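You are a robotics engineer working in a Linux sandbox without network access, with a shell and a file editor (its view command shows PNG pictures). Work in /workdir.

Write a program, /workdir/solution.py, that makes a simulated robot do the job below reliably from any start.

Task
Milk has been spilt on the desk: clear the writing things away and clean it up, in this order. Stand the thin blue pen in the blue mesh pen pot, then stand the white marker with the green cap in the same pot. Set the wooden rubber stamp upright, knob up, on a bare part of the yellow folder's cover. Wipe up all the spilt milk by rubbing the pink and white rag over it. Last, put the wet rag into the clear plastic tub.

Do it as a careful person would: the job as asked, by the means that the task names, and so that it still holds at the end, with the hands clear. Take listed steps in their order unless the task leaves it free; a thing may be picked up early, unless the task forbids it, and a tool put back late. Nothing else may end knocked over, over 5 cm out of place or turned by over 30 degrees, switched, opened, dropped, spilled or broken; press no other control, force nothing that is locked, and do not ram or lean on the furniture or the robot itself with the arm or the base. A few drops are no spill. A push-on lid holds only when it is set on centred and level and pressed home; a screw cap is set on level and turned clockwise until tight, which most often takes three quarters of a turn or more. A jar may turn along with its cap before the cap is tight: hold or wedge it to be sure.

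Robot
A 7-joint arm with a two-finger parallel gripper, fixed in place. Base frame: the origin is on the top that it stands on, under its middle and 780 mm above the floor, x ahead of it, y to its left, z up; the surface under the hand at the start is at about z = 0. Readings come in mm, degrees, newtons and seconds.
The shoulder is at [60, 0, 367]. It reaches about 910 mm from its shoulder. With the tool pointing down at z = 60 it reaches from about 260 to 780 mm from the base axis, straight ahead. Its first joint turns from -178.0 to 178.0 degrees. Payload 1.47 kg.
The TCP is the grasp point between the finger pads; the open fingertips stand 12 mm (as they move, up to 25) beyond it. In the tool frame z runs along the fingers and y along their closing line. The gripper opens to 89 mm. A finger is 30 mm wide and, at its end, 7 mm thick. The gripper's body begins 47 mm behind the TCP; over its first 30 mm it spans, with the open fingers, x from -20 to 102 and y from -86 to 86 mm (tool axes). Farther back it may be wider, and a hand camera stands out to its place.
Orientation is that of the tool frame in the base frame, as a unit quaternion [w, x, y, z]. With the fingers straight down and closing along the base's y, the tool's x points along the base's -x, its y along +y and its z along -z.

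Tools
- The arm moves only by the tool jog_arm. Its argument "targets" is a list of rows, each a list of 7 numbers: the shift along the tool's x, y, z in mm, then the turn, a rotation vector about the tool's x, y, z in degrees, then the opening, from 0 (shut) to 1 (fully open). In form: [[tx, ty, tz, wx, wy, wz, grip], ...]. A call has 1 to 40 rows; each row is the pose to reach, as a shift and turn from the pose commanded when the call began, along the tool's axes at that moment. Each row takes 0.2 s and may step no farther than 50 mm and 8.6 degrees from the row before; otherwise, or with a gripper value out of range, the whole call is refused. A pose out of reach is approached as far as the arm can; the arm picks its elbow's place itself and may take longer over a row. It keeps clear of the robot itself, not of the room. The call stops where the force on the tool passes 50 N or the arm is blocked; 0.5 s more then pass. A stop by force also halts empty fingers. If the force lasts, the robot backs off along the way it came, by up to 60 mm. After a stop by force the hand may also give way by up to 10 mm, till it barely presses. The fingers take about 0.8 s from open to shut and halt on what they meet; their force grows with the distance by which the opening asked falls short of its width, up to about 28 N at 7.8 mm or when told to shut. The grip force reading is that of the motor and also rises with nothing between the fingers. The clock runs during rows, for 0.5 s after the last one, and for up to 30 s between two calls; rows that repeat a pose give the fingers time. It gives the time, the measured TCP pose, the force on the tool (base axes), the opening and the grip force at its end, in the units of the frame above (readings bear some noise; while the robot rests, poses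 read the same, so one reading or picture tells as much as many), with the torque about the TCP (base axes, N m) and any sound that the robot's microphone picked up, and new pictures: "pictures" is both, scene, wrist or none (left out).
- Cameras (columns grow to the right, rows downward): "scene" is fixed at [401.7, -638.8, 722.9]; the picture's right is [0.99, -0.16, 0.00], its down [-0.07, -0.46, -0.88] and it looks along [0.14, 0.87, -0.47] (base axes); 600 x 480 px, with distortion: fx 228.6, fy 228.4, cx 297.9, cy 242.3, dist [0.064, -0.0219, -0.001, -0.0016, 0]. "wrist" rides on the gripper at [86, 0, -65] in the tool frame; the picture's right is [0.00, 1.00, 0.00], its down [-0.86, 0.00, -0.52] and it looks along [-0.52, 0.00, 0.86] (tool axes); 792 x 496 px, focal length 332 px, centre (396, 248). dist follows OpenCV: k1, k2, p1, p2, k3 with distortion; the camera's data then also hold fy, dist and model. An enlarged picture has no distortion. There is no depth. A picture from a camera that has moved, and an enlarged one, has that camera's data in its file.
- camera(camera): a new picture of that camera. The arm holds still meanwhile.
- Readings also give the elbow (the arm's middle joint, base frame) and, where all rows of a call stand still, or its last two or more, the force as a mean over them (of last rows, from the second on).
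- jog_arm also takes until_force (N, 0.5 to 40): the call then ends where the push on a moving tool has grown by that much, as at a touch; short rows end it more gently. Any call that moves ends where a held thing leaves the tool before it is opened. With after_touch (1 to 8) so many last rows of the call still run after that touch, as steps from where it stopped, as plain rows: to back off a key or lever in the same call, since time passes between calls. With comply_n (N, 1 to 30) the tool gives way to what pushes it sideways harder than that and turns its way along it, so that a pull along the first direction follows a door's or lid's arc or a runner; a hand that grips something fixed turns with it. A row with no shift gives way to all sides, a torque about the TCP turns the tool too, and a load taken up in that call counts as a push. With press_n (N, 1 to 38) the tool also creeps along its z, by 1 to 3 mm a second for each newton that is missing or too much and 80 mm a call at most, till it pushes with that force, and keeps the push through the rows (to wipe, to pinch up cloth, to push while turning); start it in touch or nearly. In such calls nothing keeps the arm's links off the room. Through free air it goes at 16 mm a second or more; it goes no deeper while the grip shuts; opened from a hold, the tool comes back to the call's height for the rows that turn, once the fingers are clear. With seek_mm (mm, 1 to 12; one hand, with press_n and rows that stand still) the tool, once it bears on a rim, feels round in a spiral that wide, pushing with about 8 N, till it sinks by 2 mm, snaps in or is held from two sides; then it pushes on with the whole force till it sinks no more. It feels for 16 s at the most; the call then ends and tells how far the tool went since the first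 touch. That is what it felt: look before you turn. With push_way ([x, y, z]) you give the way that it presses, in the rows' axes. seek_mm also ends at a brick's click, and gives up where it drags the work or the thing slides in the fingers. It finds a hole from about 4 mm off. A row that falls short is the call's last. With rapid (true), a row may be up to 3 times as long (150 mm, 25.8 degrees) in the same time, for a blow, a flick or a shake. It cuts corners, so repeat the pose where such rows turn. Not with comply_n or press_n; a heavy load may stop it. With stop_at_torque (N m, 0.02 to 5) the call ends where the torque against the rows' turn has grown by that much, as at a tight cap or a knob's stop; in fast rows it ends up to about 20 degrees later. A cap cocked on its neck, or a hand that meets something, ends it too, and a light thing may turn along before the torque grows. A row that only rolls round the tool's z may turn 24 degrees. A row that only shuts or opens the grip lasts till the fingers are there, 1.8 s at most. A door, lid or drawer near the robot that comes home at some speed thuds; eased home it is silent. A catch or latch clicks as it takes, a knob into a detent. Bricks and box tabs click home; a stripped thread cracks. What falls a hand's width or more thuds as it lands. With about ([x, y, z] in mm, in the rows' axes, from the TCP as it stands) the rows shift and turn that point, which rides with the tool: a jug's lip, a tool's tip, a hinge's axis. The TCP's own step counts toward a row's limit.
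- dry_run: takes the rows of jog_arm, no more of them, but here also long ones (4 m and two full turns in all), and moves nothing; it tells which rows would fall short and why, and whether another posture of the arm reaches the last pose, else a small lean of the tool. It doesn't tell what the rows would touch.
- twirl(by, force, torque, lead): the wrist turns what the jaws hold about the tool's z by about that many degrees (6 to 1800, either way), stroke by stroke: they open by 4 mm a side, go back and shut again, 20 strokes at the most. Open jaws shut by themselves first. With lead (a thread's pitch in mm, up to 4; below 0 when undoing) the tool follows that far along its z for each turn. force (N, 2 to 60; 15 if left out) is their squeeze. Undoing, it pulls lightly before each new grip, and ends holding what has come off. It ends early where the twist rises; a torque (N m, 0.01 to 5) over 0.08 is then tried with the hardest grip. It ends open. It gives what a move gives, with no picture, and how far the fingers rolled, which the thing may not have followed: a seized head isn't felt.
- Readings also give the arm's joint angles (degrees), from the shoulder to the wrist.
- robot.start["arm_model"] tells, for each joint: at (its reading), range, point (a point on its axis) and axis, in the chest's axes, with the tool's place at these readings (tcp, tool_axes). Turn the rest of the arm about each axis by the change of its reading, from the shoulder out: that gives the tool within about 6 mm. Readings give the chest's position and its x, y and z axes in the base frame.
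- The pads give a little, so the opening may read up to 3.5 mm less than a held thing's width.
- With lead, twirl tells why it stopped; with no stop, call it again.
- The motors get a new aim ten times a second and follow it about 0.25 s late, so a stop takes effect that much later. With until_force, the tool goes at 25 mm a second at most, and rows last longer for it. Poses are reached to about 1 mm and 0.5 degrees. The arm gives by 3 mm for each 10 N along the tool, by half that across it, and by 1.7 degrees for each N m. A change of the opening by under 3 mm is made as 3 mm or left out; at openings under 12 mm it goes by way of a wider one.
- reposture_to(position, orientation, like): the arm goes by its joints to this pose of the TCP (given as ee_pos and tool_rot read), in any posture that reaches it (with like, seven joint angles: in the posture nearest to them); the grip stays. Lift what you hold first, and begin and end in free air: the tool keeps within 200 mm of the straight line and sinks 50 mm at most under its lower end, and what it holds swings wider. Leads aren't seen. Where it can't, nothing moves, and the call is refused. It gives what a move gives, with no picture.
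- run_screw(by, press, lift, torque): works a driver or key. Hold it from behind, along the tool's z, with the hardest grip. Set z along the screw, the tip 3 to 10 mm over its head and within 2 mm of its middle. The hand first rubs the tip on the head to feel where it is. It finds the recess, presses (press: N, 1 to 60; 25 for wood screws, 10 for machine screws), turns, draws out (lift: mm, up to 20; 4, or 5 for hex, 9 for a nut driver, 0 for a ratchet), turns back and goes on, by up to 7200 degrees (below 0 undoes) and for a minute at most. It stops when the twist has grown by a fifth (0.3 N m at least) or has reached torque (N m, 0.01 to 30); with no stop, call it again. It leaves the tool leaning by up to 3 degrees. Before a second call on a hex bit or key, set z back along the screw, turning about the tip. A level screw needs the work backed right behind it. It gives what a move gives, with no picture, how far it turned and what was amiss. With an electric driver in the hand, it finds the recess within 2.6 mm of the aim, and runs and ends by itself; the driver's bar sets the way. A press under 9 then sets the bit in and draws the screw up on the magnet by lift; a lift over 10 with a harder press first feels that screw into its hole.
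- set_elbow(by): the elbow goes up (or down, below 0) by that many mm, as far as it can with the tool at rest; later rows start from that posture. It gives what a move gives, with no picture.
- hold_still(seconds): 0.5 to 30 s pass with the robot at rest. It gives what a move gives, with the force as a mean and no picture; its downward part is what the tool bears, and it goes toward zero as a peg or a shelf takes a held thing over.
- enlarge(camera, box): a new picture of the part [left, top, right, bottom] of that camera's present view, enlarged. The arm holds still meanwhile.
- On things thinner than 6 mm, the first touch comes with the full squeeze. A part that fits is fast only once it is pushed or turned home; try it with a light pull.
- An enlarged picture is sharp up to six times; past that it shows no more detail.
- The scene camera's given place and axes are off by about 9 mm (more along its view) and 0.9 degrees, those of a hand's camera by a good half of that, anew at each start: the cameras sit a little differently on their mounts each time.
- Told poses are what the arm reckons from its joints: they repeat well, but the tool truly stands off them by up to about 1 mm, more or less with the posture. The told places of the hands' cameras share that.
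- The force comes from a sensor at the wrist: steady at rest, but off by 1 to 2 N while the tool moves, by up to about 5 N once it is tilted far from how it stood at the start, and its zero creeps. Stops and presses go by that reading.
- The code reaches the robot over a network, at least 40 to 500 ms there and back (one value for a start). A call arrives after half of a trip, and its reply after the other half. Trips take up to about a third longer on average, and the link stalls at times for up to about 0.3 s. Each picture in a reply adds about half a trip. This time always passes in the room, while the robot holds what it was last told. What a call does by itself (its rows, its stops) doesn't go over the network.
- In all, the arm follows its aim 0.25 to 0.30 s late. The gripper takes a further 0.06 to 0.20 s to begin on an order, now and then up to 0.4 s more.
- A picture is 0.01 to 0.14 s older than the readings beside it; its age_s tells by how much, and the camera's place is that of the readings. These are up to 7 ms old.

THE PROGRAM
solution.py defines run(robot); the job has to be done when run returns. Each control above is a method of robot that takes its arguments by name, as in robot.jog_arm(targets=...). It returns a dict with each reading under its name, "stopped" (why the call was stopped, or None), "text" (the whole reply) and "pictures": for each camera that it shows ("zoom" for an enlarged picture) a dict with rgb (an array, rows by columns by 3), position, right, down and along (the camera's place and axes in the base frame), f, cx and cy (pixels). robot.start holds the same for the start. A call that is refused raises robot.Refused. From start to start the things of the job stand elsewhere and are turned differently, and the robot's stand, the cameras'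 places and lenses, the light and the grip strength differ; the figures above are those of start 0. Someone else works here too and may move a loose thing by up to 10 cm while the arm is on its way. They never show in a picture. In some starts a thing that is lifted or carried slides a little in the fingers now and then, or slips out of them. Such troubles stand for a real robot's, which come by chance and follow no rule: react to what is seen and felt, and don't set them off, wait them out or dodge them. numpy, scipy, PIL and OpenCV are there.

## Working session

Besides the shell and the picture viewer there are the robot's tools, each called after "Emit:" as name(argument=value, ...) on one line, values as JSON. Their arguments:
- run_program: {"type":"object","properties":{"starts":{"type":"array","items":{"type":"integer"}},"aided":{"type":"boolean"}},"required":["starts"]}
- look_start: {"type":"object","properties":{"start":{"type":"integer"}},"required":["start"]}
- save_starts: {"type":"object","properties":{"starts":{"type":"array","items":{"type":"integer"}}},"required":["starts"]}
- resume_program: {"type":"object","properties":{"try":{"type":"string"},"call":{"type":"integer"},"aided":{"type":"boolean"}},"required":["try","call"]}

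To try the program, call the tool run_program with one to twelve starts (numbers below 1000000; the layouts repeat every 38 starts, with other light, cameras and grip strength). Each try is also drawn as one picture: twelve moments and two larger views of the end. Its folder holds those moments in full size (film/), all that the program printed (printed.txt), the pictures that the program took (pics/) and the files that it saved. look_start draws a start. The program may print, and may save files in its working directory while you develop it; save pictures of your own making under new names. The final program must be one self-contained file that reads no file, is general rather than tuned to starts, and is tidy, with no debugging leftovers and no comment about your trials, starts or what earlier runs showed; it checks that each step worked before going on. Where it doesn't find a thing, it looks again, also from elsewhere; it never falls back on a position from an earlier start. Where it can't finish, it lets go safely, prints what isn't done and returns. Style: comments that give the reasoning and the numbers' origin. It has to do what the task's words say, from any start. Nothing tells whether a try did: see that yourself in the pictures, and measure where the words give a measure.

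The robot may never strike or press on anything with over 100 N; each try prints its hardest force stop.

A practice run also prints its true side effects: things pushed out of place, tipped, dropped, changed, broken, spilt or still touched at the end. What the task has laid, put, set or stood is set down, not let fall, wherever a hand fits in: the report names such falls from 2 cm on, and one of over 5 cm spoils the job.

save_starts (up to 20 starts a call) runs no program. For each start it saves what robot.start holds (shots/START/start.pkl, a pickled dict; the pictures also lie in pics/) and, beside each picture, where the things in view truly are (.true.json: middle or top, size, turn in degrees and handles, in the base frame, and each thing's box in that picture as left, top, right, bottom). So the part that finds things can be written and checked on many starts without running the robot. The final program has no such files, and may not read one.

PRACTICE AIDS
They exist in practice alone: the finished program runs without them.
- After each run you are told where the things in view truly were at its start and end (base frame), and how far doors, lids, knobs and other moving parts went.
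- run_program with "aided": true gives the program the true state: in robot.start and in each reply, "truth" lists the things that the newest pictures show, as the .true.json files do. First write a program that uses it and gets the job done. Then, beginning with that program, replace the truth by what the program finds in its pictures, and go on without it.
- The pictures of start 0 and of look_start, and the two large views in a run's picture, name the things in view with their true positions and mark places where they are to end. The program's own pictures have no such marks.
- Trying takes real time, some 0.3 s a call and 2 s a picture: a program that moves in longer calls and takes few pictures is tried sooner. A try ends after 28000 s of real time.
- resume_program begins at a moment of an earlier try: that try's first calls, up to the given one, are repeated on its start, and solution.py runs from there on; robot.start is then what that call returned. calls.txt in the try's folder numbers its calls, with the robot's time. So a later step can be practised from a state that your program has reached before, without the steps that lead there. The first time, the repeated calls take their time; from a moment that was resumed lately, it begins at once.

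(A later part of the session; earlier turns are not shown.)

View /workdir/tmp/a.png

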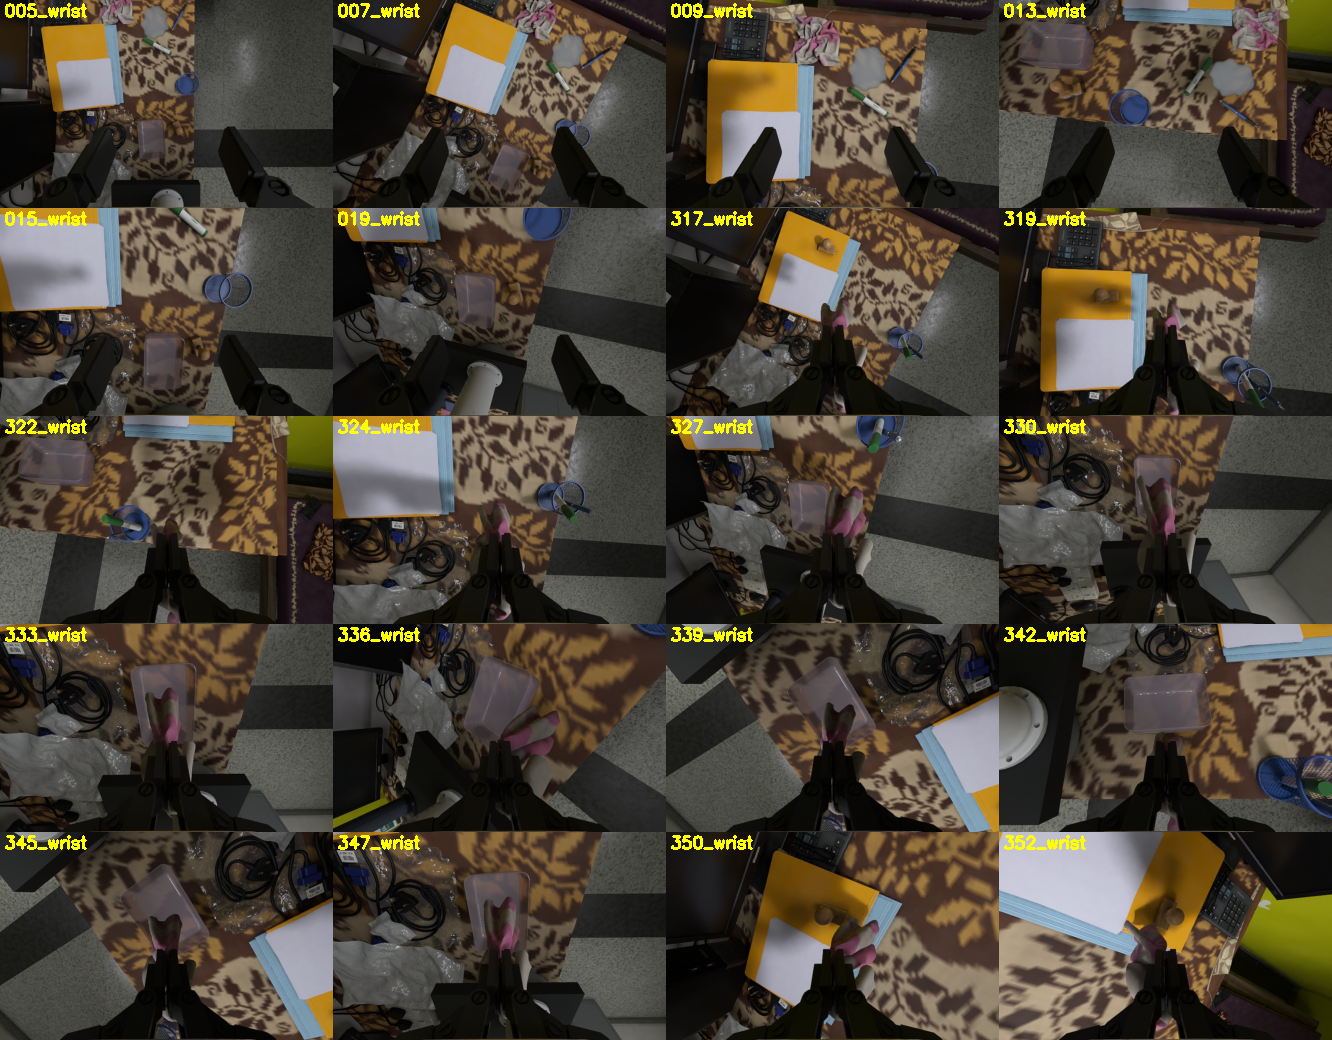

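```bash
cd /workdir && cat src/p2*.py
```

```text
# ----------------------------------------------------------------------------------
# Moving the arm
# ----------------------------------------------------------------------------------

# The robot's own stand, measured in wrist pictures: a raised plate on a round foot,
# the arm's column, and a pole behind it.
STAND = [block(np.array([0.0, 53.0, 82.0]), np.eye(3), np.array([135.0, 176.0, 16.0])),
         drum(np.zeros(3), 115, 70), drum(SHOULDER, 64, 112), drum(SHOULDER, 55, 300),
         drum(np.array([-104.0, 179.0]), 35, 1200)]
NO_LOAD = np.zeros((0, 4))
GIVE = 0.3      # mm for each newton, as stated for the arm


class Arm:
    """The robot's tools, spoken to in base-frame poses and in millimetres of opening."""

    def __init__(self, robot):
        self.robot = robot
        self.reply = robot.start
        self.opening = FULL_OPENING      # as last asked
        self.load = NO_LOAD              # spheres round the held thing, in tool axes
        self.limp = False                # whether they hang straight down instead
        self.idle_force = 0.0            # what the sensor last read upward in free air

    @property
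    def pose(self):
        w, x, y, z = self.reply["tool_rot"]
        return Pose(np.array(self.reply["ee_pos"], float),
                    Rotation.from_quat([x, y, z, w]).as_matrix())

    @property
    def joints(self):
        return np.array(self.reply["joint angles"], float)

    @property
    def width(self):
        return self.reply["gripper_width"]

    def waypoints(self, path, step, step_angle=7.0):
        """Poses along straight lines from here through the path, at most a step apart."""
        legs = []
        for a, b in zip([self.pose, *path], path):
            angle = math.degrees(Rotation.from_matrix(a.rot.T @ b.rot).magnitude())
            count = max(1, math.ceil(max(length(b.pos - a.pos) / step, angle / step_angle)))
            legs.append(between(a, b, np.arange(1, count + 1) / count))
        return Pose(*map(np.concatenate, zip(*legs)))

    def rows(self, origin, poses):
        local = compose(invert(origin), poses)
        return np.column_stack([local.pos, Rotation.from_matrix(local.rot).as_rotvec(degrees=True),
                                np.full(len(local.pos), self.opening / FULL_OPENING)]).tolist()

    def follow(self, *path, speed=170, **options):
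        """Moves through the poses; tells whether nothing stopped it. A row lasts 0.2 s."""
        origin, poses = self.pose, self.waypoints(path, 0.2 * speed)
        for begin in range(0, len(poses.pos), 40):
            part = pick(poses, slice(begin, begin + 40))
            self.reply = self.robot.jog_arm(targets=self.rows(origin, part), **options)
            if self.reply["stopped"]:
                return False
            origin = pick(part, -1)
        return True

    def go(self, *path, **options):
        """Like follow, where the last pose has to be reached."""
        if not self.follow(*path, **options):
            raise Trouble("the arm was stopped: " + self.reply["stopped"])
        if length(self.pose.pos - path[-1].pos) > 10:
            raise Trouble("the arm fell short of its aim")

    def allows(self, path):
        """Whether the robot itself finds nothing against going through the poses."""
        rows = self.rows(self.pose, self.waypoints(path, 100, 30))
        return "would fall short" not in self.robot.dry_run(targets=rows)

    def way_up(self, rise):
        """Straight up; but beside its stand the robot rises only while it also moves outward."""
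        ways = [[shifted(self.pose, aside + z * UP) for z in (min(rise, 50), rise)]
                for aside in np.outer([0, 15, 30], unit(level(self.pose.pos)))]
        return next(filter(self.allows, ways), ways[0])

    def can_follow(self, path, solids, room):
        """Whether the arm gets through the poses, keeping its links so far from everything."""
        poses = self.waypoints(path, 25)
        clearance = link_gap(solids, tracked(self.joints, poses), poses)
        return clearance.min() >= room and self.allows(path)

    def touch_down(self, pose, beyond):
        """Sinks to the pose, or a little beyond, until the fingers bear on something.

        The last millimetres go at 5 mm/s, since a stop takes effect 0.25 s late. Then the tool
        rises again by as much as it has been bent. Returns how far above the pose it ends.
        """
        self.idle_force = self.rest()[2]
        if self.follow(shifted(pose, 4 * UP), speed=25, until_force=5):
            self.follow(shifted(pose, -beyond * UP), speed=5, until_force=3.5)
        push = self.rest()[2] - self.idle_force
        if push > 2:
            self.follow(shifted(self.pose, GIVE * (push - 0.5) * UP))
        return self.pose.pos[2] - pose.pos[2]

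    def set_down(self, pose):
        """Lowers the load until it is borne; tells whether that is within 12 mm of the pose.

        The folders rest on a keyboard, whose keys begin to give at under 1 N. So little shows
        only at rest, where readings scatter by 0.12 N; the last stretch is therefore made in
        half millimetres, each ending in rows that stand still.
        """
        if not self.follow(shifted(pose, 12 * UP), speed=25, until_force=5):
            return False
        free = [self.rest(1.0)[2]]
        while self.pose.pos[2] > pose.pos[2] - 12 and len(free) < 60:
            step = self.rows(self.pose, pick(shifted(self.pose, -0.5 * UP), None))
            self.reply = self.robot.jog_arm(targets=4 * step)
            force, limit = self.reply["ft_force"][2], np.median(free) + 0.35
            if self.reply["stopped"] or (force > limit and self.rest(1.0)[2] > limit):
                return True
            free.append(force)
        return False

    def wipe(self, poses, solids):
        """Slides the tips through the poses at their present height, pressing down with 6 N."""
        for begin in range(0, len(poses.pos), 18):
            part, here = pick(poses, slice(begin, begin + 18)), self.pose
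            heights = here.pos[2] - tip_drop(here.rot, 0.0) + tip_drop(part.rot, 0.0)
            path = [Pose(at_height(pos, z), rot) for pos, rot, z in zip(*part, heights)]
            if not self.can_follow(path, solids, 3):
                raise Trouble("the arm would come too near to something while wiping")
            if not self.follow(*path, speed=125, press_n=max(6 + self.idle_force, 1.0),
                               push_way=(-UP @ here.rot).tolist()):
                raise Trouble("the arm was stopped: " + self.reply["stopped"])

    def set_jaws(self, opening):
        self.opening = min(opening, FULL_OPENING)
        self.reply = self.robot.jog_arm(targets=[[0] * 6 + [self.opening / FULL_OPENING]])

    def rest(self, seconds=0.5):
        """Waits, and gives the mean force on the tool."""
        self.reply = self.robot.hold_still(seconds=seconds)
        return np.array(self.reply["ft_force"], float)

    def clearance(self, poses, solids):
        """For each pose, the least distance of the hand and its load from solids and desk."""
        solids = solids + [desk]
        clearance = gap_at(solids, poses, np.vstack([finger_spheres(self.width), BODY_SPHERES]))
        if len(self.load):
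            riding = Pose(poses.pos, np.eye(3)) if self.limp else poses
            clearance = np.minimum(clearance, gap_at(solids, riding, self.load))
        return clearance

    def way_gap(self, postures, solids):
        """The least clearance of arm, hand and load as the joints go through the postures."""
        poses, links = forward(np.vstack([np.linspace(a, b, 16)
                                          for a, b in zip(postures, postures[1:])]))
        return min(*self.clearance(poses, solids), *gap(solids + [desk], links, LINK_RADII))

    def travel(self, goal, solids):
        """Goes to a posture by the joints; tells whether there was a way.

        Where need be, the shoulder lifts the hand over things, or the upper arm leans forward,
        away from the pole, while the elbow lifts the hand.
        """
        start, ways = self.joints, [[self.joints, goal]]
        for size, (shoulder, elbow) in itertools.product((8, 16, 26, 38), ((-1, 0), (1, -1.3))):
            detour = size * np.array([0, shoulder, 0, elbow, 0, 0, 0])
            ways += [[start, start + share * (goal - start) + detour, goal]
                     for share in (0.5, 0.25, 0.75)]
            ways += [[start, start + detour, goal + detour, goal]]
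        enough = min(30, self.way_gap([start, start], solids), self.way_gap([goal, goal], solids))
        best, best_gap = None, min(enough, 4) - 2
        for way in ways:
            clearance = self.way_gap(way, solids)
            if clearance > best_gap + (0 if best is None else 4):
                best, best_gap = way, clearance
            if best_gap > enough - 4:
                break
        return best is not None and all(self.take_posture(joints, solids) for joints in best[1:])

    def take_posture(self, joints, solids):
        """Turns all joints evenly. If the robot refuses, its tool is led along the same curve."""
        path = list(map(Pose, *forward(np.linspace(self.joints, joints, 13)[1:])[0]))
        x, y, z, w = Rotation.from_matrix(path[-1].rot).as_quat().tolist()
        try:
            self.reply = self.robot.reposture_to(position=path[-1].pos.tolist(),
                                                 orientation=[w, x, y, z], like=joints.tolist())
        except self.robot.Refused:
            if not self.can_follow(path, solids, 10):
                return False
            self.follow(*path)
        if self.reply["stopped"]:
            raise Trouble("the arm was stopped: " + self.reply["stopped"])
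        return True

    def come_over(self, plan, rise, height, solids):
        """Goes straight over a plan's pose: up at `height` if it can, else at least by `rise`."""
        above = between(shifted(plan.pose, rise * UP),
                        Pose(at_height(plan.pose.pos, height), plan.pose.rot), np.linspace(0, 1, 6))
        postures = tracked(plan.joints, above)
        room = np.minimum(link_gap(solids, postures, above), self.clearance(above, solids))
        free = postures[np.minimum.accumulate(room) > 0]
        if len(free) and self.travel(free[-1], solids) and self.can_follow([plan.pose], solids, 0):
            return True
        return self.travel(plan.joints, solids)

    def carry(self, plan, rise, solids):
        """Takes the load to `rise` over a plan's pose on straight lines, which stay over the desk.

        It goes no higher than it must to pass everything by 18 mm. Where the arm can't follow
        such lines and then come down, it goes by the joints. Tells whether there was a way.
        """
        start, goal = self.pose, shifted(plan.pose, rise * UP)
        enough = min(18, self.clearance(start, solids), self.clearance(goal, solids)) - 2
        for height in max(start.pos[2], goal.pos[2]) + np.arange(0, 160, 25):
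            path = [Pose(at_height(end.pos, height), end.rot) for end in (start, goal)] + [goal]
            if self.clearance(self.waypoints(path, 12), solids).min() >= enough \
                    and self.can_follow(path + [plan.pose], solids, 15):
                self.go(*path)
                return True
        return self.travel(plan.joints, solids) and self.can_follow([plan.pose], solids, 0)
```

```bash
cd /workdir && cat src/p6*.py; sed -n '/^PEN = /,$p' src/p4*.py
```

```text
# ----------------------------------------------------------------------------------
# Candidate poses. Each function gives tool poses with their costs; the arm's reach is
# weighed afterwards. Called again after a fresh look, it lists them in the same order.
# All places to put something down are asked for alike: (scene, thing, grip, opening).
# ----------------------------------------------------------------------------------

Candidates = namedtuple("Candidates", "poses cost")
Plan = namedtuple("Plan", "cost index pose joints")
HOVER = 55.0      # the hand comes down to a grip from this far above it
WIPING_ROOM = 11.0      # kept between other things and the wiping arm,
BUNCH = 22.0            # or the bunched rag of this radius round the tips


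def plans(scene, candidates, rise, near, swing=170):
    """The candidates that the arm can come straight down to from `rise` above, best first.

    What has once barred the hand's way may not show in the pictures. So poses cost more as
    far as they are like a barred one: within a pot's width, and from the same side.
    """
    poses, costs = candidates
    for barred in scene.barred:
        costs = costs + 6 * ramp(length(poses.pos - barred.pos), 80, 20) \
            * ramp(angle_between(poses.rot[:, :, 2], barred.rot[:, 2]), 90, 20)
    options = rank(costs, [shifted(poses, rise * UP), poses], scene.solids(), near, swing)
    return [Plan(cost, index, pick(poses, index), joints) for cost, index, joints in options]


def with_clearance(poses, cost, solids, opening, wanted=14.0):
    """Adds the cost of the hand's clearance, for the poses that aren't ruled out already."""
    cost, open_ = cost.astype(float), np.isfinite(cost)
    cost[open_] += tightness(hand_gap(solids, pick(poses, open_), opening), wanted)
    return Candidates(poses, cost)


def with_room_to_shut(poses, cost, solids, opening):
    """The same for a grip, where nothing else may come between the fingers either."""
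    swept = np.vstack([finger_spheres(width) for width in np.arange(0.0, opening, 10)])
    cost = np.where(gap_at(solids, poses, swept) < 0, np.inf, cost)
    return with_clearance(poses, cost, solids, opening)


def leaning(azimuth, tilt):
    """Directions that lean from straight down toward the azimuth."""
    tilt = np.radians(tilt)[:, None]
    return np.sin(tilt) * heading(azimuth) - np.cos(tilt) * UP


def viewpoints(eyes, target, tops):
    """Tool poses with the camera at the eyes, on the target, and the picture's top as given."""
    aim = unit(target - eyes)
    rot = frame(aim, np.cross(aim, tops)) @ frame(CAMERA_AIM, np.array([0, 1.0, 0])).T
    return Pose(eyes - rot @ CAMERA_PLACE, rot)


def grips(scene, thing, opening):
    """Grips across a thing's axis, with the fingers slanting toward the end that is to go down."""
    pose, ground = scene.poses[thing], scene.ground(thing)
    axis = pose.rot[:, 2]
    hold, slant, roll, flip = combinations(range(len(thing.holds)), thing.slants,
                                           np.arange(0.0, 360, 5), [1, -1])
    place, cost = np.array(thing.holds, float)[hold].T
    point, down = pose.pos + np.outer(place, axis), -np.outer(np.sign(place), axis)
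    across = turn(axis, roll) @ unit(np.cross(UP, axis) + [0, 1e-3, 0])
    inward = np.cross(across, down)
    angle = np.radians(slant)[:, None]
    rot = frame(np.cos(angle) * down + np.sin(angle) * inward, flip[:, None] * across)

    # A thin thing is taken with the pads' lower corners, a thick one with their middles.
    shut = 2 * thing.radius
    on_pad = np.outer(-np.clip(rot[:, 2, 0] / 0.4, -1, 1), [max(15 - thing.radius, 0), 0, 0]) \
        + [0, 0, fingertip(shut) - min(12, 1.6 * thing.radius)]
    pos = point - apply(rot, on_pad)
    sunk = ground - pos[:, 2] + np.maximum(tip_drop(rot, opening), tip_drop(rot, shut))
    pos -= inward * (np.maximum(sunk, 0) / np.maximum(-inward[:, 2], 0.2))[:, None]
    # How far the pads reach past the axis: with too little, the thing is squeezed out.
    corners = pos[:, None] + tip_corners(shut) @ rot.mT
    bite = dot(corners - point[:, None], inward[:, None]).max((1, 2))

    cost = cost + ((slant - thing.best_slant) / 25) ** 2 + tightness(bite, 4.6, 1.2)
    cost[(rot[:, 2, 2] > -0.3) | (np.abs(across[:, 2]) > 0.45)] = np.inf
    beneath = [FOLDER] if ground > 6 else []
    return with_room_to_shut(Pose(pos, rot), cost, scene.solids(thing, *beneath), opening)


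def put_downs(scene, thing, grip, goals, cost, rise, opening):
    """Tool poses that lower a held thing straight down to the goals without touching anything."""
    solids = scene.solids(thing, FOLDER)
    clearance = np.min([gap_at(solids, shifted(goals, share * rise * UP), thing.spheres)
                        for share in (0, 0.2, 0.4, 0.6, 0.8)], 0)
    poses = compose(goals, invert(grip))
    cost = np.where(poses.rot[:, 2, 2] < 0.1, cost + tightness(clearance, 16, -3), np.inf)
    return with_clearance(poses, cost, scene.solids(thing), opening)


def into_pot(scene, stick, grip, opening):
    """The stick's free end goes to the pot's floor; it leans a little toward where it may rest."""
    offsets = np.vstack([[0, 0, 0], 11 * circle(8), 21 * circle(12)])
    foot, azimuth, tilt, spin = combinations(range(len(offsets)), np.arange(0.0, 360, 45),
                                             [5.0, 12.0, 19.0], np.arange(0.0, 360, 20))
    upward = -leaning(azimuth + 180, tilt)
    free_end = math.copysign(1, grip.rot[:, 2] @ (grip.pos - [0, 0, fingertip(0)]))
    goals = Pose(scene.poses[POT].pos + offsets[foot] + POT.floor * UP + stick.half * upward,
                 frame(-free_end * upward, heading(spin)))
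    # Leaning on the near rim, it leaves room for the next; its head should not overhang the spill.
    to_milk = unit(scene.chart.points[scene.milk].mean(0) - scene.poses[POT].pos)
    cost = 0.08 * np.abs(11 - dot(offsets[foot], heading(azimuth))[:, 0]) \
        + 0.7 * np.maximum(heading(azimuth) @ to_milk, 0)
    return put_downs(scene, stick, grip, goals, cost, stick.rise, opening)


def aside(scene, thing, grip, opening):
    """A thing lies or stands on the freest part of the desk, with both fingers equally low.

    A stamp that can't be stood as it is held is laid for a more slanting grip. That puts the
    wrist 200 mm out beyond its knob; the arm is nimblest with the wrist 420 mm from its base.
    """
    spots, room = scene.free_spots(scene.milk)
    spots = spots[np.argsort(-room)[:24:4]]
    lying = yaws(30)[:, None] @ turn([0, 1, 0], 90.0) @ turn(UP, thing.rolls)
    goals, cost = spread(spots + thing.radius * UP, lying.reshape(-1, 3, 3)), 0
    if thing is STAMP:
        goals = shifted(goals, -thing.knob * goals.rot[:, :, 2])
        goals = Pose(*map(np.concatenate, zip(goals, spread(spots, yaws(30)))))
        wrists = level(goals.pos + (thing.knob + 200) * goals.rot[:, :, 2])
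        cost = (goals.rot[:, 2, 2] < 0.5) * (15 + np.abs(length(wrists) - 420) / 30)
    tools = goals.rot @ grip.rot.T
    cost = cost + 10 * np.abs(tools[:, 2, 1]) + 3 * (1 + tools[:, 2, 2])
    return put_downs(scene, thing, grip, goals, cost, thing.rise, opening)


def onto_cover(scene, stamp, grip, opening):
    """The stamp stands square on the sloping cover, well within the bare part at any turn.

    The low end is preferred: it rests on the desk, while the high end rests on the keyboard.
    """
    spots = scene.on_cover(scene.chart.points[::5, ::5].reshape(-1, 3))
    margin = scene.bare_room(spots) - length(stamp.half[:2])
    spots, margin = spots[margin > 8], margin[margin > 8]
    goals = spread(spots, scene.poses[FOLDER].rot @ yaws(20))
    cost = np.repeat(tightness(margin, 28) + spots[:, 2] - spots[:, 2].min(), 18)
    return put_downs(scene, stamp, grip, goals, cost, stamp.rise, opening)


def upright_hands(toward, tilts):
    """Orientations with a level closing line, leaning any way; and a cost for leaning much."""
    azimuth, tilt, flip = combinations(toward + np.arange(0.0, 360, 20), tilts, [1, -1])
    return frame(leaning(azimuth, tilt), flip[:, None] * heading(azimuth + 90)), (tilt / 35) ** 2


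def at_tips(points, rots):
    """Tool poses whose shut fingertips are at the points, the lowest corner at their height."""
    pos = points - fingertip(0) * level(rots[..., 2])
    return Pose(pos + tip_drop(rots, 0.0)[..., None] * UP, np.broadcast_to(rots, pos.shape + (3,)))


def pinches(scene, opening):
    """Pinches near the rag's middle, so that it hangs short. The tips stay 2 mm off the desk."""
    middle = scene.chart.points[scene.rag].mean(0)
    spots = middle + np.vstack([[0, 0, 0], 15 * circle(6), 30 * circle(8)])
    rots, tilting = upright_hands(bearing(middle), [5.0, 20.0, 30.0, 40.0, 50.0])
    spot, rot = combinations(range(len(spots)), range(len(rots)))
    depth = lookup(scene.chart.depth(scene.rag).astype(np.float32), scene.chart.cell(spots))
    cost = (length(spots - middle)[spot] / 18) ** 2 + tightness(depth, 25, 8)[spot] + tilting[rot]
    poses = at_tips(spots[spot] + 2 * UP, rots[rot])
    return with_room_to_shut(poses, cost, scene.solids(), opening)


def zigzag(points, angle):
    """Strokes at the angle that cover the points. They lie 22 mm apart: a finger is 30 wide."""
    axes = turn(UP, angle)
    along, across = (points @ axes)[:, :2].T
    path = []
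    for number, y in enumerate(np.linspace(across.min() + 5, across.max() - 5,
                                           2 + int(np.ptp(across) / 22))):
        xs = along[np.abs(across - y) < 11]
        if len(xs):
            stroke = np.linspace(xs.min(), xs.max(), 2 + int(np.ptp(xs) / 22))[::(-1) ** number]
            path += [(x, y, 0) for x in stroke]
    return np.array(path) @ axes.T


def broom(points, pivot, closing):
    """Tool poses with the shut tips just over the points, and the fingers pointing from a pivot."""
    return at_tips(points + 2 * UP, frame(points - pivot, closing))


class Sweep:
    """A way to hold the hand for wiping, and the posture at the hub, from which all is checked."""

    def __init__(self, scene, hub, pivot, closing, joints):
        self.scene, self.hub, self.joints = scene, hub, joints
        self.poses = functools.partial(broom, pivot=pivot, closing=closing)

    def safe(self, ways):
        """For ways out from the hub: whether hand and arm get to each step, and their postures."""
        solids, postures = self.scene.solids(), tracked(self.joints, ways)
        tips = ways.pos + fingertip(0) * ways.rot[..., 2]
        clearance = np.min([hand_gap(solids, ways, 0.0), link_gap(solids, postures, ways, 35),
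                            gap(solids, tips[..., None, :], BUNCH)], 0)
        return np.minimum.accumulate(clearance) >= WIPING_ROOM, postures

    def outward(self, points):
        return self.hub + (points - self.hub) * np.linspace(0, 1, 16)[:, None, None]

    def drawn_in(self, points):
        """The points, moved toward the hub as far as it takes to be safe."""
        ways = self.outward(points)
        steps = np.maximum(self.safe(self.poses(ways))[0].sum(0) - 1, 0)
        return ways[steps, np.arange(len(steps))]

    def strokes(self, area, angle):
        """A zigzag over the area that begins and ends at the hub."""
        return np.vstack([self.hub, self.drawn_in(zigzag(area, angle)), self.hub])

    def landing(self, wet):
        """A dry spot where the rag comes down, to be rubbed into the milk and not laid on it.

        Gives that spot and the posture over it, or None.
        """
        spots, room = self.scene.free_spots(wet)
        cost = tightness(room, 75) + length(spots - self.hub) / 100
        spots = spots[np.argsort(cost)[:150]]
        glide = self.poses(self.outward(spots))
        lift = glide.pos[-1] + np.linspace(0, RAG.rise, 8)[:, None, None] * UP
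        safe, postures = self.safe(Pose(np.vstack([glide.pos, lift]),
                                        np.vstack([glide.rot, glide.rot[[-1] * 8]])))
        first = safe[-1].argmax()
        return (spots[first], postures[-1, first]) if safe[-1, first] else None


def best_sweep(scene, area, wet, near):
    """The sweep that gets nearest to all points of the area and has a landing; or None.

    The fingers point away from a pivot 380 mm behind their tips, like a broom. So they lean
    outward only where the reach asks for it, and the low wrist hardly moves past the pot.
    """
    spots, room = scene.free_spots(None)      # the hub is a roomy spot near the area's middle
    hub = spots[np.argmin(length(spots - area.mean(0)) + 4 * np.maximum(55 - room, 0))]
    azimuth, tilt, closing = combinations(np.arange(0.0, 360, 20), [6.0, 14.0, 22.0, 30.0, 38.0],
                                          np.arange(0.0, 360, 30))
    pivots, closings = hub - 380 * leaning(azimuth, tilt), heading(closing)
    samples = area[np.random.default_rng(0).permutation(len(area))[:24]]
    stations = broom(np.vstack([hub, samples])[:, None], pivots, closings)
    crowding = tightness(hand_gap(scene.solids(), stations, 0.0), 2 * WIPING_ROOM, WIPING_ROOM)
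    cost = crowding[0] + np.minimum(crowding, 40).mean(0) + (tilt / 35) ** 2
    options = rank(cost, list(map(Pose, *stations)), scene.solids(), near,
                   forfeit=40, shortlist=100)[:40]
    sweeps = [Sweep(scene, hub, pivots[i], closings[i], joints) for _, i, joints in options]
    # The ranking lets the elbow swing freely; followed out from the hub, the arm may fall short.
    short = [option.cost + 0.5 * length(sweep.drawn_in(samples) - samples).mean()
             for option, sweep in zip(options, sweeps)]
    return next((sweeps[i] for i in np.argsort(short) if sweeps[i].landing(wet)), None)


def into_tub(scene, rag, grip, opening):
    """The tips end 30 mm over the tub's floor, on the folded rag, which is widest along their x."""
    tub = scene.poses[TUB]
    rots, cost = upright_hands(bearing(tub.rot[:, 0]), [1.0, 12.0, 24.0, 36.0])
    cost = cost + 8 * (rots[:, :, 1] @ tub.rot[:, 0]) ** 2
    return with_clearance(at_tips(tub.pos + 30 * UP, rots), cost, scene.solids(), opening, 8)


def rag_aside(scene, rag, grip, opening):
    """The same over the freest part of the desk."""
    spots, room = scene.free_spots(scene.milk)
    rots, cost = upright_hands(0.0, [1.0, 12.0, 24.0, 36.0])
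    poses = at_tips(spots[room.argmax()] + 30 * UP, rots)
    return with_clearance(poses, cost, scene.solids(), opening)
PEN = Stick("pen", 71, 4.8, [("blue", -62, 20, 0.65), ("dark", 20, 53, 0.35)],
            [(-52, 0), (-45, 0.4), (-36, 1.5), (42, 2.5), (34, 3.5)], 0.13)
MARKER = Stick("marker", 68, 9, [("green", -68, -20, 0.55), ("white", -20, 61, 0.35),
                                 ("green", 61, 68, 0.1)],
               [(-52, 0), (-45, 0.4), (-37, 1.5), (52, 1), (45, 1.4), (37, 2.5)], 0.27)
POT, TUB, FOLDER, STAMP, RAG = Pot(), Tub(), Folder(), Stamp(), Rag()
RIGID = (POT, TUB, PEN, MARKER, STAMP)      # the pot first: the sticks are also sought in it


def contrast(view, part, inside, outside):
    """How clearly the view shows an edge at each pair of probes, and whether it shows them."""
    colour, seen = lookup(view.colour(part.colour), inside), lookup(view.clear, inside)
    if outside is None:
        return colour, seen
    seen = seen * lookup(view.clear, outside)
    if part.faint:
        step = ramp(length(lookup(view.logs, inside) - lookup(view.logs, outside)), 0.04, 0.2)
        return step * (0.3 + 0.7 * colour), seen
    return colour - lookup(view.colour(part.colour), outside), seen


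def probe(thing, poses, views):
    """For each edge: its weight, each probe's contrast summed over views, and how many see it."""
    for parts in zip(*(thing.edges(apply(poses.rot.mT, view.place - poses.pos)) for view in views)):
        total, sight = 0, 0
        for view, part in zip(views, parts):
            values, seen = contrast(view, part, *(
                None if probes is None else view.pixel(poses.pos[:, None] + probes @ poses.rot.mT)
                for probes in (part.inside, part.outside)))
            total, sight = total + values * seen, sight + seen
        yield parts[0].weight, total, sight


def score(thing, poses, views):
    """For each pose, the mean contrast across the thing's edges: 1 at best, about 0 by chance."""
    # What few of the views show, or only in part, doesn't count in full.
    enough = np.interp(len(views), [1, 2, 7], [0.6, 0.8, 2.5])
    return sum(weight * total.mean(1) / np.maximum(sight.mean(1), enough)
               for weight, total, sight in probe(thing, poses, views))


def share_in_view(thing, poses, view):
    return np.mean([sight.mean(1) for _, _, sight in probe(thing, poses, [view])], 0)


def change_since(thing, poses, view, earlier):
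    """The share of a thing's contrast that has changed since earlier views from the same place.

    Only probes count that are in sight both times; 0.15 is added to the whole, for the noise.
    """
    change, whole = 0, 0.15
    for (weight, now, seen), (_, then, sight) in zip(probe(thing, poses, [view]),
                                                     probe(thing, poses, earlier)):
        then = then / np.maximum(sight, 1)
        change = change + weight * (then * seen - now * np.minimum(sight, 1)).mean(1)
        whole = whole + weight * then.mean(1)
    return np.abs(change) / np.maximum(whole, 0.15)


def freedoms(shifts, turns):
    """The ways in which a fit may move a thing: rows of a shift and a turn, each a first step."""
    return np.array([[*s, 0, 0, 0] for s in shifts] + [[0, 0, 0, *t] for t in turns], float)


SLIDING = freedoms(4 * np.eye(3)[:2], [6 * UP])
FLOATING = freedoms(4 * np.eye(3), 4 * np.eye(3))


def fit(thing, starts, views, ways, keep=8, doubt=lambda poses: 0):
    """Cross-entropy search: a cloud of poses round each good start draws in on its best sixth."""
    def merit(poses):
        return score(thing, poses, views) - doubt(poses)

    poses = pick(starts, np.argsort(-merit(starts))[:keep])
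    random, count, size = np.random.default_rng(0), len(poses.pos), 18 * len(ways)
    mean, cloud = np.zeros((count, 1, len(ways))), np.tile(np.eye(len(ways)), (count, 1, 1))

    def moved(steps):
        moves = steps @ ways
        turns = turn(moves[..., 3:], length(moves[..., 3:]))
        return Pose((poses.pos[:, None] + moves[..., :3]).reshape(-1, 3),
                    (turns @ poses.rot[:, None]).reshape(-1, 3, 3))

    for rounds in range(3 * len(ways)):
        steps = random.normal(size=(len(mean), size, len(ways))) @ np.linalg.cholesky(cloud).mT
        scores = merit(moved(mean + steps)).reshape(-1, size)
        best = np.take_along_axis(steps, np.argsort(-scores)[:, :size // 6, None], 1)
        mean = mean + best.mean(1, keepdims=True)
        cloud = 0.4 * cloud + 0.6 * best.mT @ best / (size // 6)
        if rounds == 3:      # by now the two best clouds have shown themselves
            left = np.argsort(-scores.max(1))[:2]
            poses, mean, cloud = pick(poses, left), mean[left], cloud[left]
    scores = merit(moved(mean))
    return Fit(pick(moved(mean), scores.argmax()), scores.max())


def fit_in_pot(stick, pot, views):
    """The likeliest of all the ways in which a stick can stand in the pot.

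    The pen's blue is lost against the pot's, so a stroke of its colour also counts where it is
    darker than both its sides. A view counts as far as it shows the stick from the side.
    """
    disc = (35 - stick.radius) * np.vstack([k / 4 * circle(max(6 * k, 1)) for k in range(5)])
    mouth = np.vstack([disc[:37], (37 - stick.radius) * circle(60)]) + (POT.height - 2) * UP
    foot, top, sign = combinations(range(len(disc)), range(len(mouth)), [1, -1])
    upward = unit(mouth[top] - disc[foot])
    poses = Pose(pot.pos + disc[foot] + 3 * UP + stick.half * upward,
                 frame(sign[:, None] * upward, np.array([0, 1.0, 0])))
    scores, axes = stick.pot_allowance, poses.rot[:, None, :, 2]
    for colour, begin, end, _ in stick.bands:
        middle = poses.pos[:, None] + np.arange(begin + 4, end, 8.0)[:, None] * axes
        total, sight = 0, 0
        for view in views:
            side, pixels = np.cross(axes, unit(view.place - middle)), view.pixel(middle)
            across = view.pixel(middle + stick.radius * unit(side)) - pixels
            maps = np.dstack([view.colour(colour), view.logs[..., 2]])
            left, right, *inner = (lookup(maps, pixels + radii * across)
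                                   for radii in (-1.55, 1.55, -0.5, 0.5))
            share, light = np.moveaxis(np.mean(inner, 0), -1, 0)
            steps = [np.maximum(share - beside[..., 0],
                                share * ramp(beside[..., 1] - light, 0, 0.25))
                     for beside in (left, right)]
            seen = lookup(view.clear, pixels) * ramp(length(side), 0.1, 0.45)
            total, sight = total + (np.minimum(*steps) * seen).mean(1), sight + seen.mean(1)
        scores = scores + total / np.maximum(sight, 1.3) / len(stick.bands)
    return Fit(pick(poses, scores.argmax()), scores.max())


def overlay(views, colour, points):
    """How far the views that see these points agree that they have the colour."""
    total = sum(view.sample(view.colour(colour), points) for view in views)
    return total / np.maximum(sum(view.sample(view.clear, points) for view in views), 1)


def peaks(chart, values, size, count):
    """The places of the strongest patches of about this size."""
    values = blur(values, size / chart.step / 3)
    rows, columns = np.nonzero((values >= cv2.dilate(values, chart.disc(size))) & (values > 0.05))
    best = np.argsort(-values[rows, columns])[:count]
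    return chart.point(columns[best], rows[best])


def patches(mask):
    """The connected parts of a mask, largest first."""
    labels, count = ndimage.label(mask)
    return [labels == i + 1 for i in np.argsort(-np.bincount(labels.ravel())[1:])[:min(count, 12)]]


def spread(points, rots, anchors=0):
    """Poses of all these orientations that bring a place along the thing's z to each point."""
    point, rot, anchor = combinations(np.arange(len(points)), np.arange(len(rots)), anchors)
    return Pose(points[point] - anchor[:, None] * rots[rot, :, 2], rots[rot])
```

```bash
cd /workdir && cat src/p1*.py
```

```text
"""Clears the writing things off a desk, wipes up spilt milk and puts the rag away.

Everything is found with the wrist camera, which is first calibrated on the pattern
of the desk cloth. Each grip and each put-down is picked from many candidate poses by
reach and by clearance, and each step is checked by eye or by touch before the next.
Units: mm, degrees and newtons, in the robot's base frame; the desk top is z = 0.
"""
import copy
import functools
import itertools
import math
from collections import namedtuple

import cv2
import numpy as np
from scipy import ndimage, optimize
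from scipy.spatial.transform import Rotation


class Trouble(Exception):
    """An attempt went wrong in a way that a fresh look may mend."""


# ----------------------------------------------------------------------------------
# Vectors and solids. Functions take single values or arrays of them alike.
# ----------------------------------------------------------------------------------

UP = np.array([0.0, 0.0, 1.0])
Pose = namedtuple("Pose", "pos rot")


def length(v):
    return np.linalg.norm(v, axis=-1)


def unit(v):
    v = np.asarray(v, float)
    return v / np.maximum(length(v), 1e-9)[..., None]


def dot(a, b):
    return (a * b).sum(-1, keepdims=True)


def level(v):
    """The horizontal part of a vector."""
    return np.asarray(v, float) * [1, 1, 0]


def at_height(point, z):
    return np.array([point[0], point[1], z], float)


def heading(degrees):
    a = np.radians(degrees)
    return np.stack([np.cos(a), np.sin(a), np.zeros_like(a)], -1)


def bearing(v):
    return np.degrees(np.arctan2(v[..., 1], v[..., 0]))


def turn(axis, degrees):
    """Matrices that turn about the axis by the angle."""
    vectors = unit(axis) * np.radians(degrees)[..., None]
    matrices = Rotation.from_rotvec(vectors.reshape(-1, 3)).as_matrix()
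    return matrices.reshape(vectors.shape[:-1] + (3, 3))


def angle_about(a, b, axis):
    return np.degrees(np.arctan2(dot(np.cross(a, b), axis), dot(a, b)))[..., 0]


def angle_between(a, b):
    return np.degrees(np.arccos(np.clip(dot(unit(a), unit(b))[..., 0], -1, 1)))


def frame(z, y):
    """Axes (as columns) with this z and with y as near to the given one as can be."""
    z = unit(z)
    y = unit(y - dot(y, z) * z)
    return np.stack([np.cross(y, z), y, np.broadcast_to(z, y.shape)], -1)


def apply(rot, v):
    return np.einsum("...ij,...j->...i", rot, v)


def combinations(*choices):
    """One flat array for each list of choices, together running through all mixes."""
    return [g.ravel() for g in np.meshgrid(*map(np.atleast_1d, choices), indexing="ij")]


def pick(poses, index):
    return Pose(poses.pos[index], poses.rot[index])


def shifted(pose, by):
    return Pose(pose.pos + by, pose.rot)


def compose(a, b):
    return Pose(a.pos + apply(a.rot, b.pos), a.rot @ b.rot)


def invert(pose):
    back = np.swapaxes(pose.rot, -1, -2)
    return Pose(-apply(back, pose.pos), back)


def between(a, b, shares):
    """Poses on the straight way from a to b, turning about one axis."""
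    spin = Rotation.from_matrix(a.rot.T @ b.rot).as_rotvec()
    return Pose(a.pos + np.outer(shares, b.pos - a.pos),
                a.rot @ Rotation.from_rotvec(np.outer(shares, spin)).as_matrix())


def outside(excess):
    """Signed distance to a solid, from the distances beyond its pairs of faces."""
    return length(np.maximum(excess, 0)) + np.minimum(excess.max(-1), 0)


def block(centre, axes, half):
    return lambda p: outside(np.abs((p - centre) @ axes) - half)


def drum(centre, radius, top):
    return lambda p: outside(np.stack([length(p[..., :2] - centre[:2]) - radius,
                                       p[..., 2] - top], -1))


def wall(outline, top):
    """A thin upright wall along the line where the function `outline` is zero."""
    return lambda p: outside(np.stack([np.abs(outline(p)) - 2, p[..., 2] - top], -1))


def rod(a, b, radius):
    def distance(p):
        share = np.clip(dot(p - a, b - a) / dot(b - a, b - a), 0, 1)
        return length(p - a - share * (b - a)) - radius
    return distance


# ----------------------------------------------------------------------------------
# The arm. Lengths are those of robot.start["arm_model"] turned back to its rest posture.
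# ----------------------------------------------------------------------------------

SHOULDER = np.array([60.0, 0.0, 367.0])
UPPER_ARM = np.array([52.5, 0.0, 293.0])     # shoulder to elbow
FOREARM = np.array([77.5, 0.0, -342.5])      # elbow to wrist
WRIST_ASIDE, WRIST_BACK = 76.0, 247.0        # the wrist, seen from the TCP
JOINT_LOW = np.array([-175, -116, -175, -3, -175, -95, -175.0])
JOINT_HIGH = np.array([175, 118, 175, 181, 175, 178, 175.0])
FULL_OPENING = 88.8


def forward(joints):
    """Tool poses and spheres round the arm's links, for rows of joint angles."""
    q = np.moveaxis(np.asarray(joints, float), -1, 0)
    sideways = np.array([0.0, 1.0, 0.0])
    upper = turn(UP, q[0]) @ turn(sideways, q[1]) @ turn(UP, q[2])
    fore = upper @ turn(sideways, q[3] - 180)
    hand = fore @ turn(-UP, q[4]) @ turn(sideways, q[5])
    elbow = SHOULDER + upper @ UPPER_ARM
    wrist = elbow + fore @ FOREARM
    tool = Pose(wrist + hand @ np.array([WRIST_ASIDE, 0, -WRIST_BACK]),
                hand @ turn(-UP, q[6]) * [1, -1, -1])
    # The wrist's motor stands out along the sixth axis; both sides are kept clear.
    motor, back = 55 * hand[..., 1], fore[..., 2]
    links = [wrist + motor, wrist - motor, wrist + 80 * back + motor, wrist + 80 * back - motor,
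             wrist + 170 * back, wrist + 260 * back, elbow]
    return tool, np.stack(links, -2)


LINK_RADII = np.array([48, 48, 48, 48, 55, 65, 90.0])


def inverse(poses, side, swivel):
    """Joint angles for tool poses, with a flag for those that are truly reached.

    side is the sign of the sixth joint; swivel swings the elbow away from straight up.
    The wrist's place and the forearm's direction depend on each other, so both are iterated.
    """
    upper, fore = length(UPPER_ARM), length(FOREARM)
    upper_bend = math.atan2(UPPER_ARM[0], UPPER_ARM[2])
    fore_bend = math.atan2(FOREARM[0], -FOREARM[2])
    fingers = poses.rot[..., 2]
    behind = poses.pos - WRIST_BACK * fingers - SHOULDER
    swivel, side = np.radians(swivel)[..., None], np.asarray(side)[..., None]
    aside = side * unit(behind - dot(behind, fingers) * fingers)
    for _ in range(16):
        span = behind - WRIST_ASIDE * aside
        reach = length(span)[..., None]
        out = span / reach
        up = unit(UP - out[..., 2:] * out)
        up = up * np.cos(swivel) + np.cross(out, up) * np.sin(swivel)
        at_wrist = fore_bend + np.arccos(np.clip(
            (fore ** 2 + reach ** 2 - upper ** 2) / (2 * fore * reach), -1, 1))
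        fifth = np.cos(at_wrist) * out - np.sin(at_wrist) * up
        change = side * unit(fifth - dot(fifth, fingers) * fingers) - aside
        aside = unit(aside + 0.7 * change)
    at_shoulder = upper_bend + np.arccos(np.clip(
        (upper ** 2 + reach ** 2 - fore ** 2) / (2 * upper * reach), -1, 1))
    third = np.cos(at_shoulder) * out + np.sin(at_shoulder) * up
    fourth, sixth = np.cross(up, out), np.cross(aside, fingers)
    second = unit(np.cross(UP, third))
    second = second * np.sign(dot(second, fourth))
    joints = np.stack([bearing(second) - 90, angle_about(UP, third, second),
                       angle_about(second, fourth, third),
                       np.degrees(at_shoulder + at_wrist)[..., 0],
                       angle_about(fourth, sixth, fifth), angle_about(fifth, fingers, sixth),
                       angle_about(aside, poses.rot[..., 0], fingers)], -1)
    joints[..., 0] = (joints[..., 0] + 180) % 360 - 180
    # The stretched arm spans 649 mm; 3 mm are kept so that the elbow never locks.
    reached = (length(change) < 0.02) & (reach[..., 0] < upper + fore - 3)
    reached &= ((joints > JOINT_LOW + 4) & (joints < JOINT_HIGH - 4)).all(-1)
    return joints, reached


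def tracked(joints, poses):
    """The postures in which the robot goes on from these joint angles through the poses.

    It makes each step by turning its joints as little as it can. The poses' first axis
    counts the steps; along a second one lie several ways that are followed side by side.
    """
    nudges, postures = np.vstack([np.zeros(7), 0.01 * np.eye(7)]), []
    for pos, rot in zip(*poses):
        for _ in range(2):
            tools = forward(joints[..., None, :] + nudges)[0]
            turning = np.degrees(np.cross(tools.rot, rot[..., None, :, :], axis=-2).sum(-1) / 2)
            # A degree counts as 5 mm.
            miss = np.concatenate([pos[..., None, :] - tools.pos, 5 * turning], -1)
            slopes = (miss[..., :1, :] - miss[..., 1:, :]) / 0.01
            damped = slopes.mT @ slopes + 0.05 * np.eye(6)
            step = slopes @ np.linalg.solve(damped, miss[..., 0, :, None])
            joints = joints + np.clip(step[..., 0], -15, 15)
        postures.append(joints)
    return np.array(postures)


def strain(joints):
    """How awkward a posture is: a joint near its end, a straight wrist or elbow, leaning back."""
    room = np.minimum(joints - JOINT_LOW, JOINT_HIGH - joints)
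    return ((np.maximum(25 - room, 0) / 15) ** 2).sum(-1) \
        + (np.maximum(25 - np.abs(joints[..., 5]), 0) / 12) ** 2 \
        + (np.maximum(50 - joints[..., 3], 0) / 12) ** 2 \
        + (np.maximum(-40 - joints[..., 1], 0) / 10) ** 2 \
        + (joints[..., 4] / 130) ** 4 + (joints[..., 0] / 110) ** 4


# ----------------------------------------------------------------------------------
# The hand, in tool axes. The stated sizes are filled out from pictures of it.
# ----------------------------------------------------------------------------------

FINGER_WIDTH, FINGER_THICKNESS = 30.0, 7.0
CAMERA_PLACE = np.array([86.0, 0.0, -65.0])
# Things are looked at 8 degrees above the picture's middle, where no finger hides them.
CAMERA_AIM = unit([-math.sin(math.radians(23)), 0.0, math.cos(math.radians(23))])


def fingertip(opening):
    """How far the tips stand beyond the TCP: they ride on 55 mm links (12 open, 25 shut)."""
    return math.sqrt(55 ** 2 - (opening / 2 - 9) ** 2) - 29.9


def tip_corners(opening):
    x, y = FINGER_WIDTH / 2, opening / 2 + FINGER_THICKNESS
    return np.stack(combinations([-x, x], [-y, y], fingertip(opening)), -1)


def tip_drop(rot, opening):
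    """How far the lowest corner of a fingertip lies below the TCP."""
    return -(rot[..., 2, :] @ tip_corners(opening).T).min(-1)


def finger_spheres(opening):
    """Rows of x, y, z and radius that cover both fingers and their links."""
    y, z = opening / 2, fingertip(opening)
    link = math.asin((y - 9) / 55) + math.radians(21)
    one = [(x, y + 3.5, z - back, 4) for x in (-11, 0, 11) for back in (4, 13)]
    one += [(x, y + 8, z - back, 8) for x in (-8, 8) for back in (27, 37, 47)]
    one += [(0, y + 18, z - 50, 9), (0, y + 26, z - 61, 10),
            (0, 35 + 48 * math.sin(link), -91 + 48 * math.cos(link), 10)]
    one = np.array(one, float)
    return np.vstack([one, one * [1, -1, 1, 1]])


BODY_SPHERES = np.array(
    [(x, y, -56, 9) for x in (-11, 11) for y in (-40, -14, 14, 40)]
    + [(0, y, -80, 25) for y in (-26, 0, 26)] + [(0, y, -113, 37) for y in (-15, 15)]
    + [(-39, y, z, 14) for y in (-7, 7) for z in (-80, -102)]    # box on the back
    + [(0, -45, -140, 11)]                                   # cable socket
    + [(0, 0, z, 46) for z in (-155, -195, -235, -265)]      # flange and last link
    + [(94, 0, -78, 23), (65, 0, -100, 10)], float)          # camera and its stalk


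def finger_outlines(tool, opening):
    """For each finger, the corners of a hull round it, in the base frame."""
    y, z = opening / 2, fingertip(opening)
    corners = np.array([(x, y + out, z - back) for x in (-16.5, 16.5) for out, back in
                        ((-1.5, -1.5), (9, -1.5), (-1.5, 60), (19, 40))]
                       + [(0, y + 36, z - 60), (0, y - 5, z - 75)])
    return [tool.pos + corners * [1, side, 1] @ tool.rot.T for side in (1, -1)]


def carried(pose, spheres):
    """Spheres that are given in the axes of a pose, in the base frame."""
    return np.column_stack([pose.pos + spheres[:, :3] @ pose.rot.T, spheres[:, 3]])


def outline_round(spheres):
    """The corners of a hull round the spheres."""
    spheres, ways = np.array(spheres)[:, None], unit(np.stack(combinations(*[[-1, 0, 1]] * 3), -1))
    return (spheres[..., :3] + spheres[..., 3:] * ways).reshape(-1, 3)


def arm_outlines(tool, joints):
    """Hulls round the hand's body, its camera, and each link down to the stand."""
    body = carried(tool, BODY_SPHERES)
    links = np.column_stack([forward([joints])[1][0], LINK_RADII])
    shoulder, foot = [*SHOULDER, 85], [*at_height(SHOULDER, 100), 64]
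    return [outline_round(part) for part in (body[:-2], body[-2:], [body[-3], *links[:2]], links,
                                             [links[-1], shoulder], [shoulder, foot])]


def gap(solids, centres, radii):
    """The least distance from each set of spheres to the solids."""
    return np.min([(solid(centres) - radii).min(-1) for solid in solids], 0)


def gap_at(solids, poses, spheres):
    """The same for spheres that ride with each of the poses."""
    centres = poses.pos[..., None, :] + spheres[:, :3] @ np.swapaxes(poses.rot, -1, -2)
    return gap(solids, centres, spheres[:, 3])


def desk(p):
    return p[..., 2]


def hand_gap(solids, poses, opening):
    """Clearance of the hand; only the fingers may come down to the desk."""
    return np.minimum(gap_at(solids, poses, finger_spheres(opening)),
                      gap_at(solids + [desk], poses, BODY_SPHERES))


def link_gap(solids, postures, poses, elbow=27):
    """Clearance of the links in postures that are meant for the poses; -1 where they fall short.

    The fourth joint has to read more than `elbow`; at 23 degrees the arm is fully stretched.
    """
    tools, links = forward(postures)
    reached = (length(tools.pos - poses.pos) < 2) & (postures[..., 3] > elbow) \
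        & ((postures > JOINT_LOW) & (postures < JOINT_HIGH)).all(-1)
    return np.where(reached, gap(solids + [desk], links, LINK_RADII), -1)


def tightness(clearance, wanted=14.0, least=0.0):
    """The cost of a clearance: none from the wanted one on, endless below the least."""
    return np.where(clearance < least, np.inf,
                    8 * (np.maximum(wanted - clearance, 0) / wanted) ** 2)


def best_postures(stations, solids, near, swing, forfeit):
    """For each candidate, the easiest posture that passes through all its stations.

    stations is a list of pose arrays of one length. Returns the cost and the joint angles
    at the first station; a joint that must turn by `swing` from the angles `near` costs 1.
    A later station may be left out at the cost `forfeit`.
    """
    side, swivel = (c[:, None] for c in combinations([1, -1], [0.0, -25, 25, -50, 50]))
    cost, first = (swivel / 40) ** 2, None
    for poses in stations:
        joints, reached = inverse(poses, side, swivel)
        links = forward(joints[reached])[1] if reached.any() else np.zeros((0, 7, 3))
        extra = np.full(reached.shape, np.inf)
        extra[reached] = strain(joints[reached]) \
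            + tightness(gap(solids + [desk], links, LINK_RADII), 30)
        if first is None:
            first = joints
        else:      # the wrist must not have to pass a joint's end between two stations
            extra[np.abs(joints - first)[..., 4:].max(-1) > 110] = np.inf
            extra = np.minimum(extra, forfeit)
        cost = cost + extra / len(stations)
    cost = cost + (np.abs(first - near).max(-1) / swing) ** 2
    best, each = cost.argmin(0), np.arange(cost.shape[1])
    return cost[best, each], first[best, each]


Option = namedtuple("Option", "cost index joints")


def rank(cost, stations, solids, near, swing=170, forfeit=np.inf, shortlist=250):
    """The candidates that the arm can do, cheapest first, taken in batches by their own cost."""
    order = np.argsort(cost, kind="stable")
    order = order[np.isfinite(cost[order])]
    options = []
    for begin in range(0, len(order), shortlist):
        batch = order[begin:begin + shortlist]
        if options and cost[batch[0]] > options[0].cost - 0.5:
            break
        extras, postures = best_postures([pick(poses, batch) for poses in stations],
                                         solids, near, swing, forfeit)
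        options += [Option(cost[index] + extra, index, joints)
                    for index, extra, joints in zip(batch, extras, postures) if extra < np.inf]
        options.sort(key=lambda option: option.cost)
    return options
```

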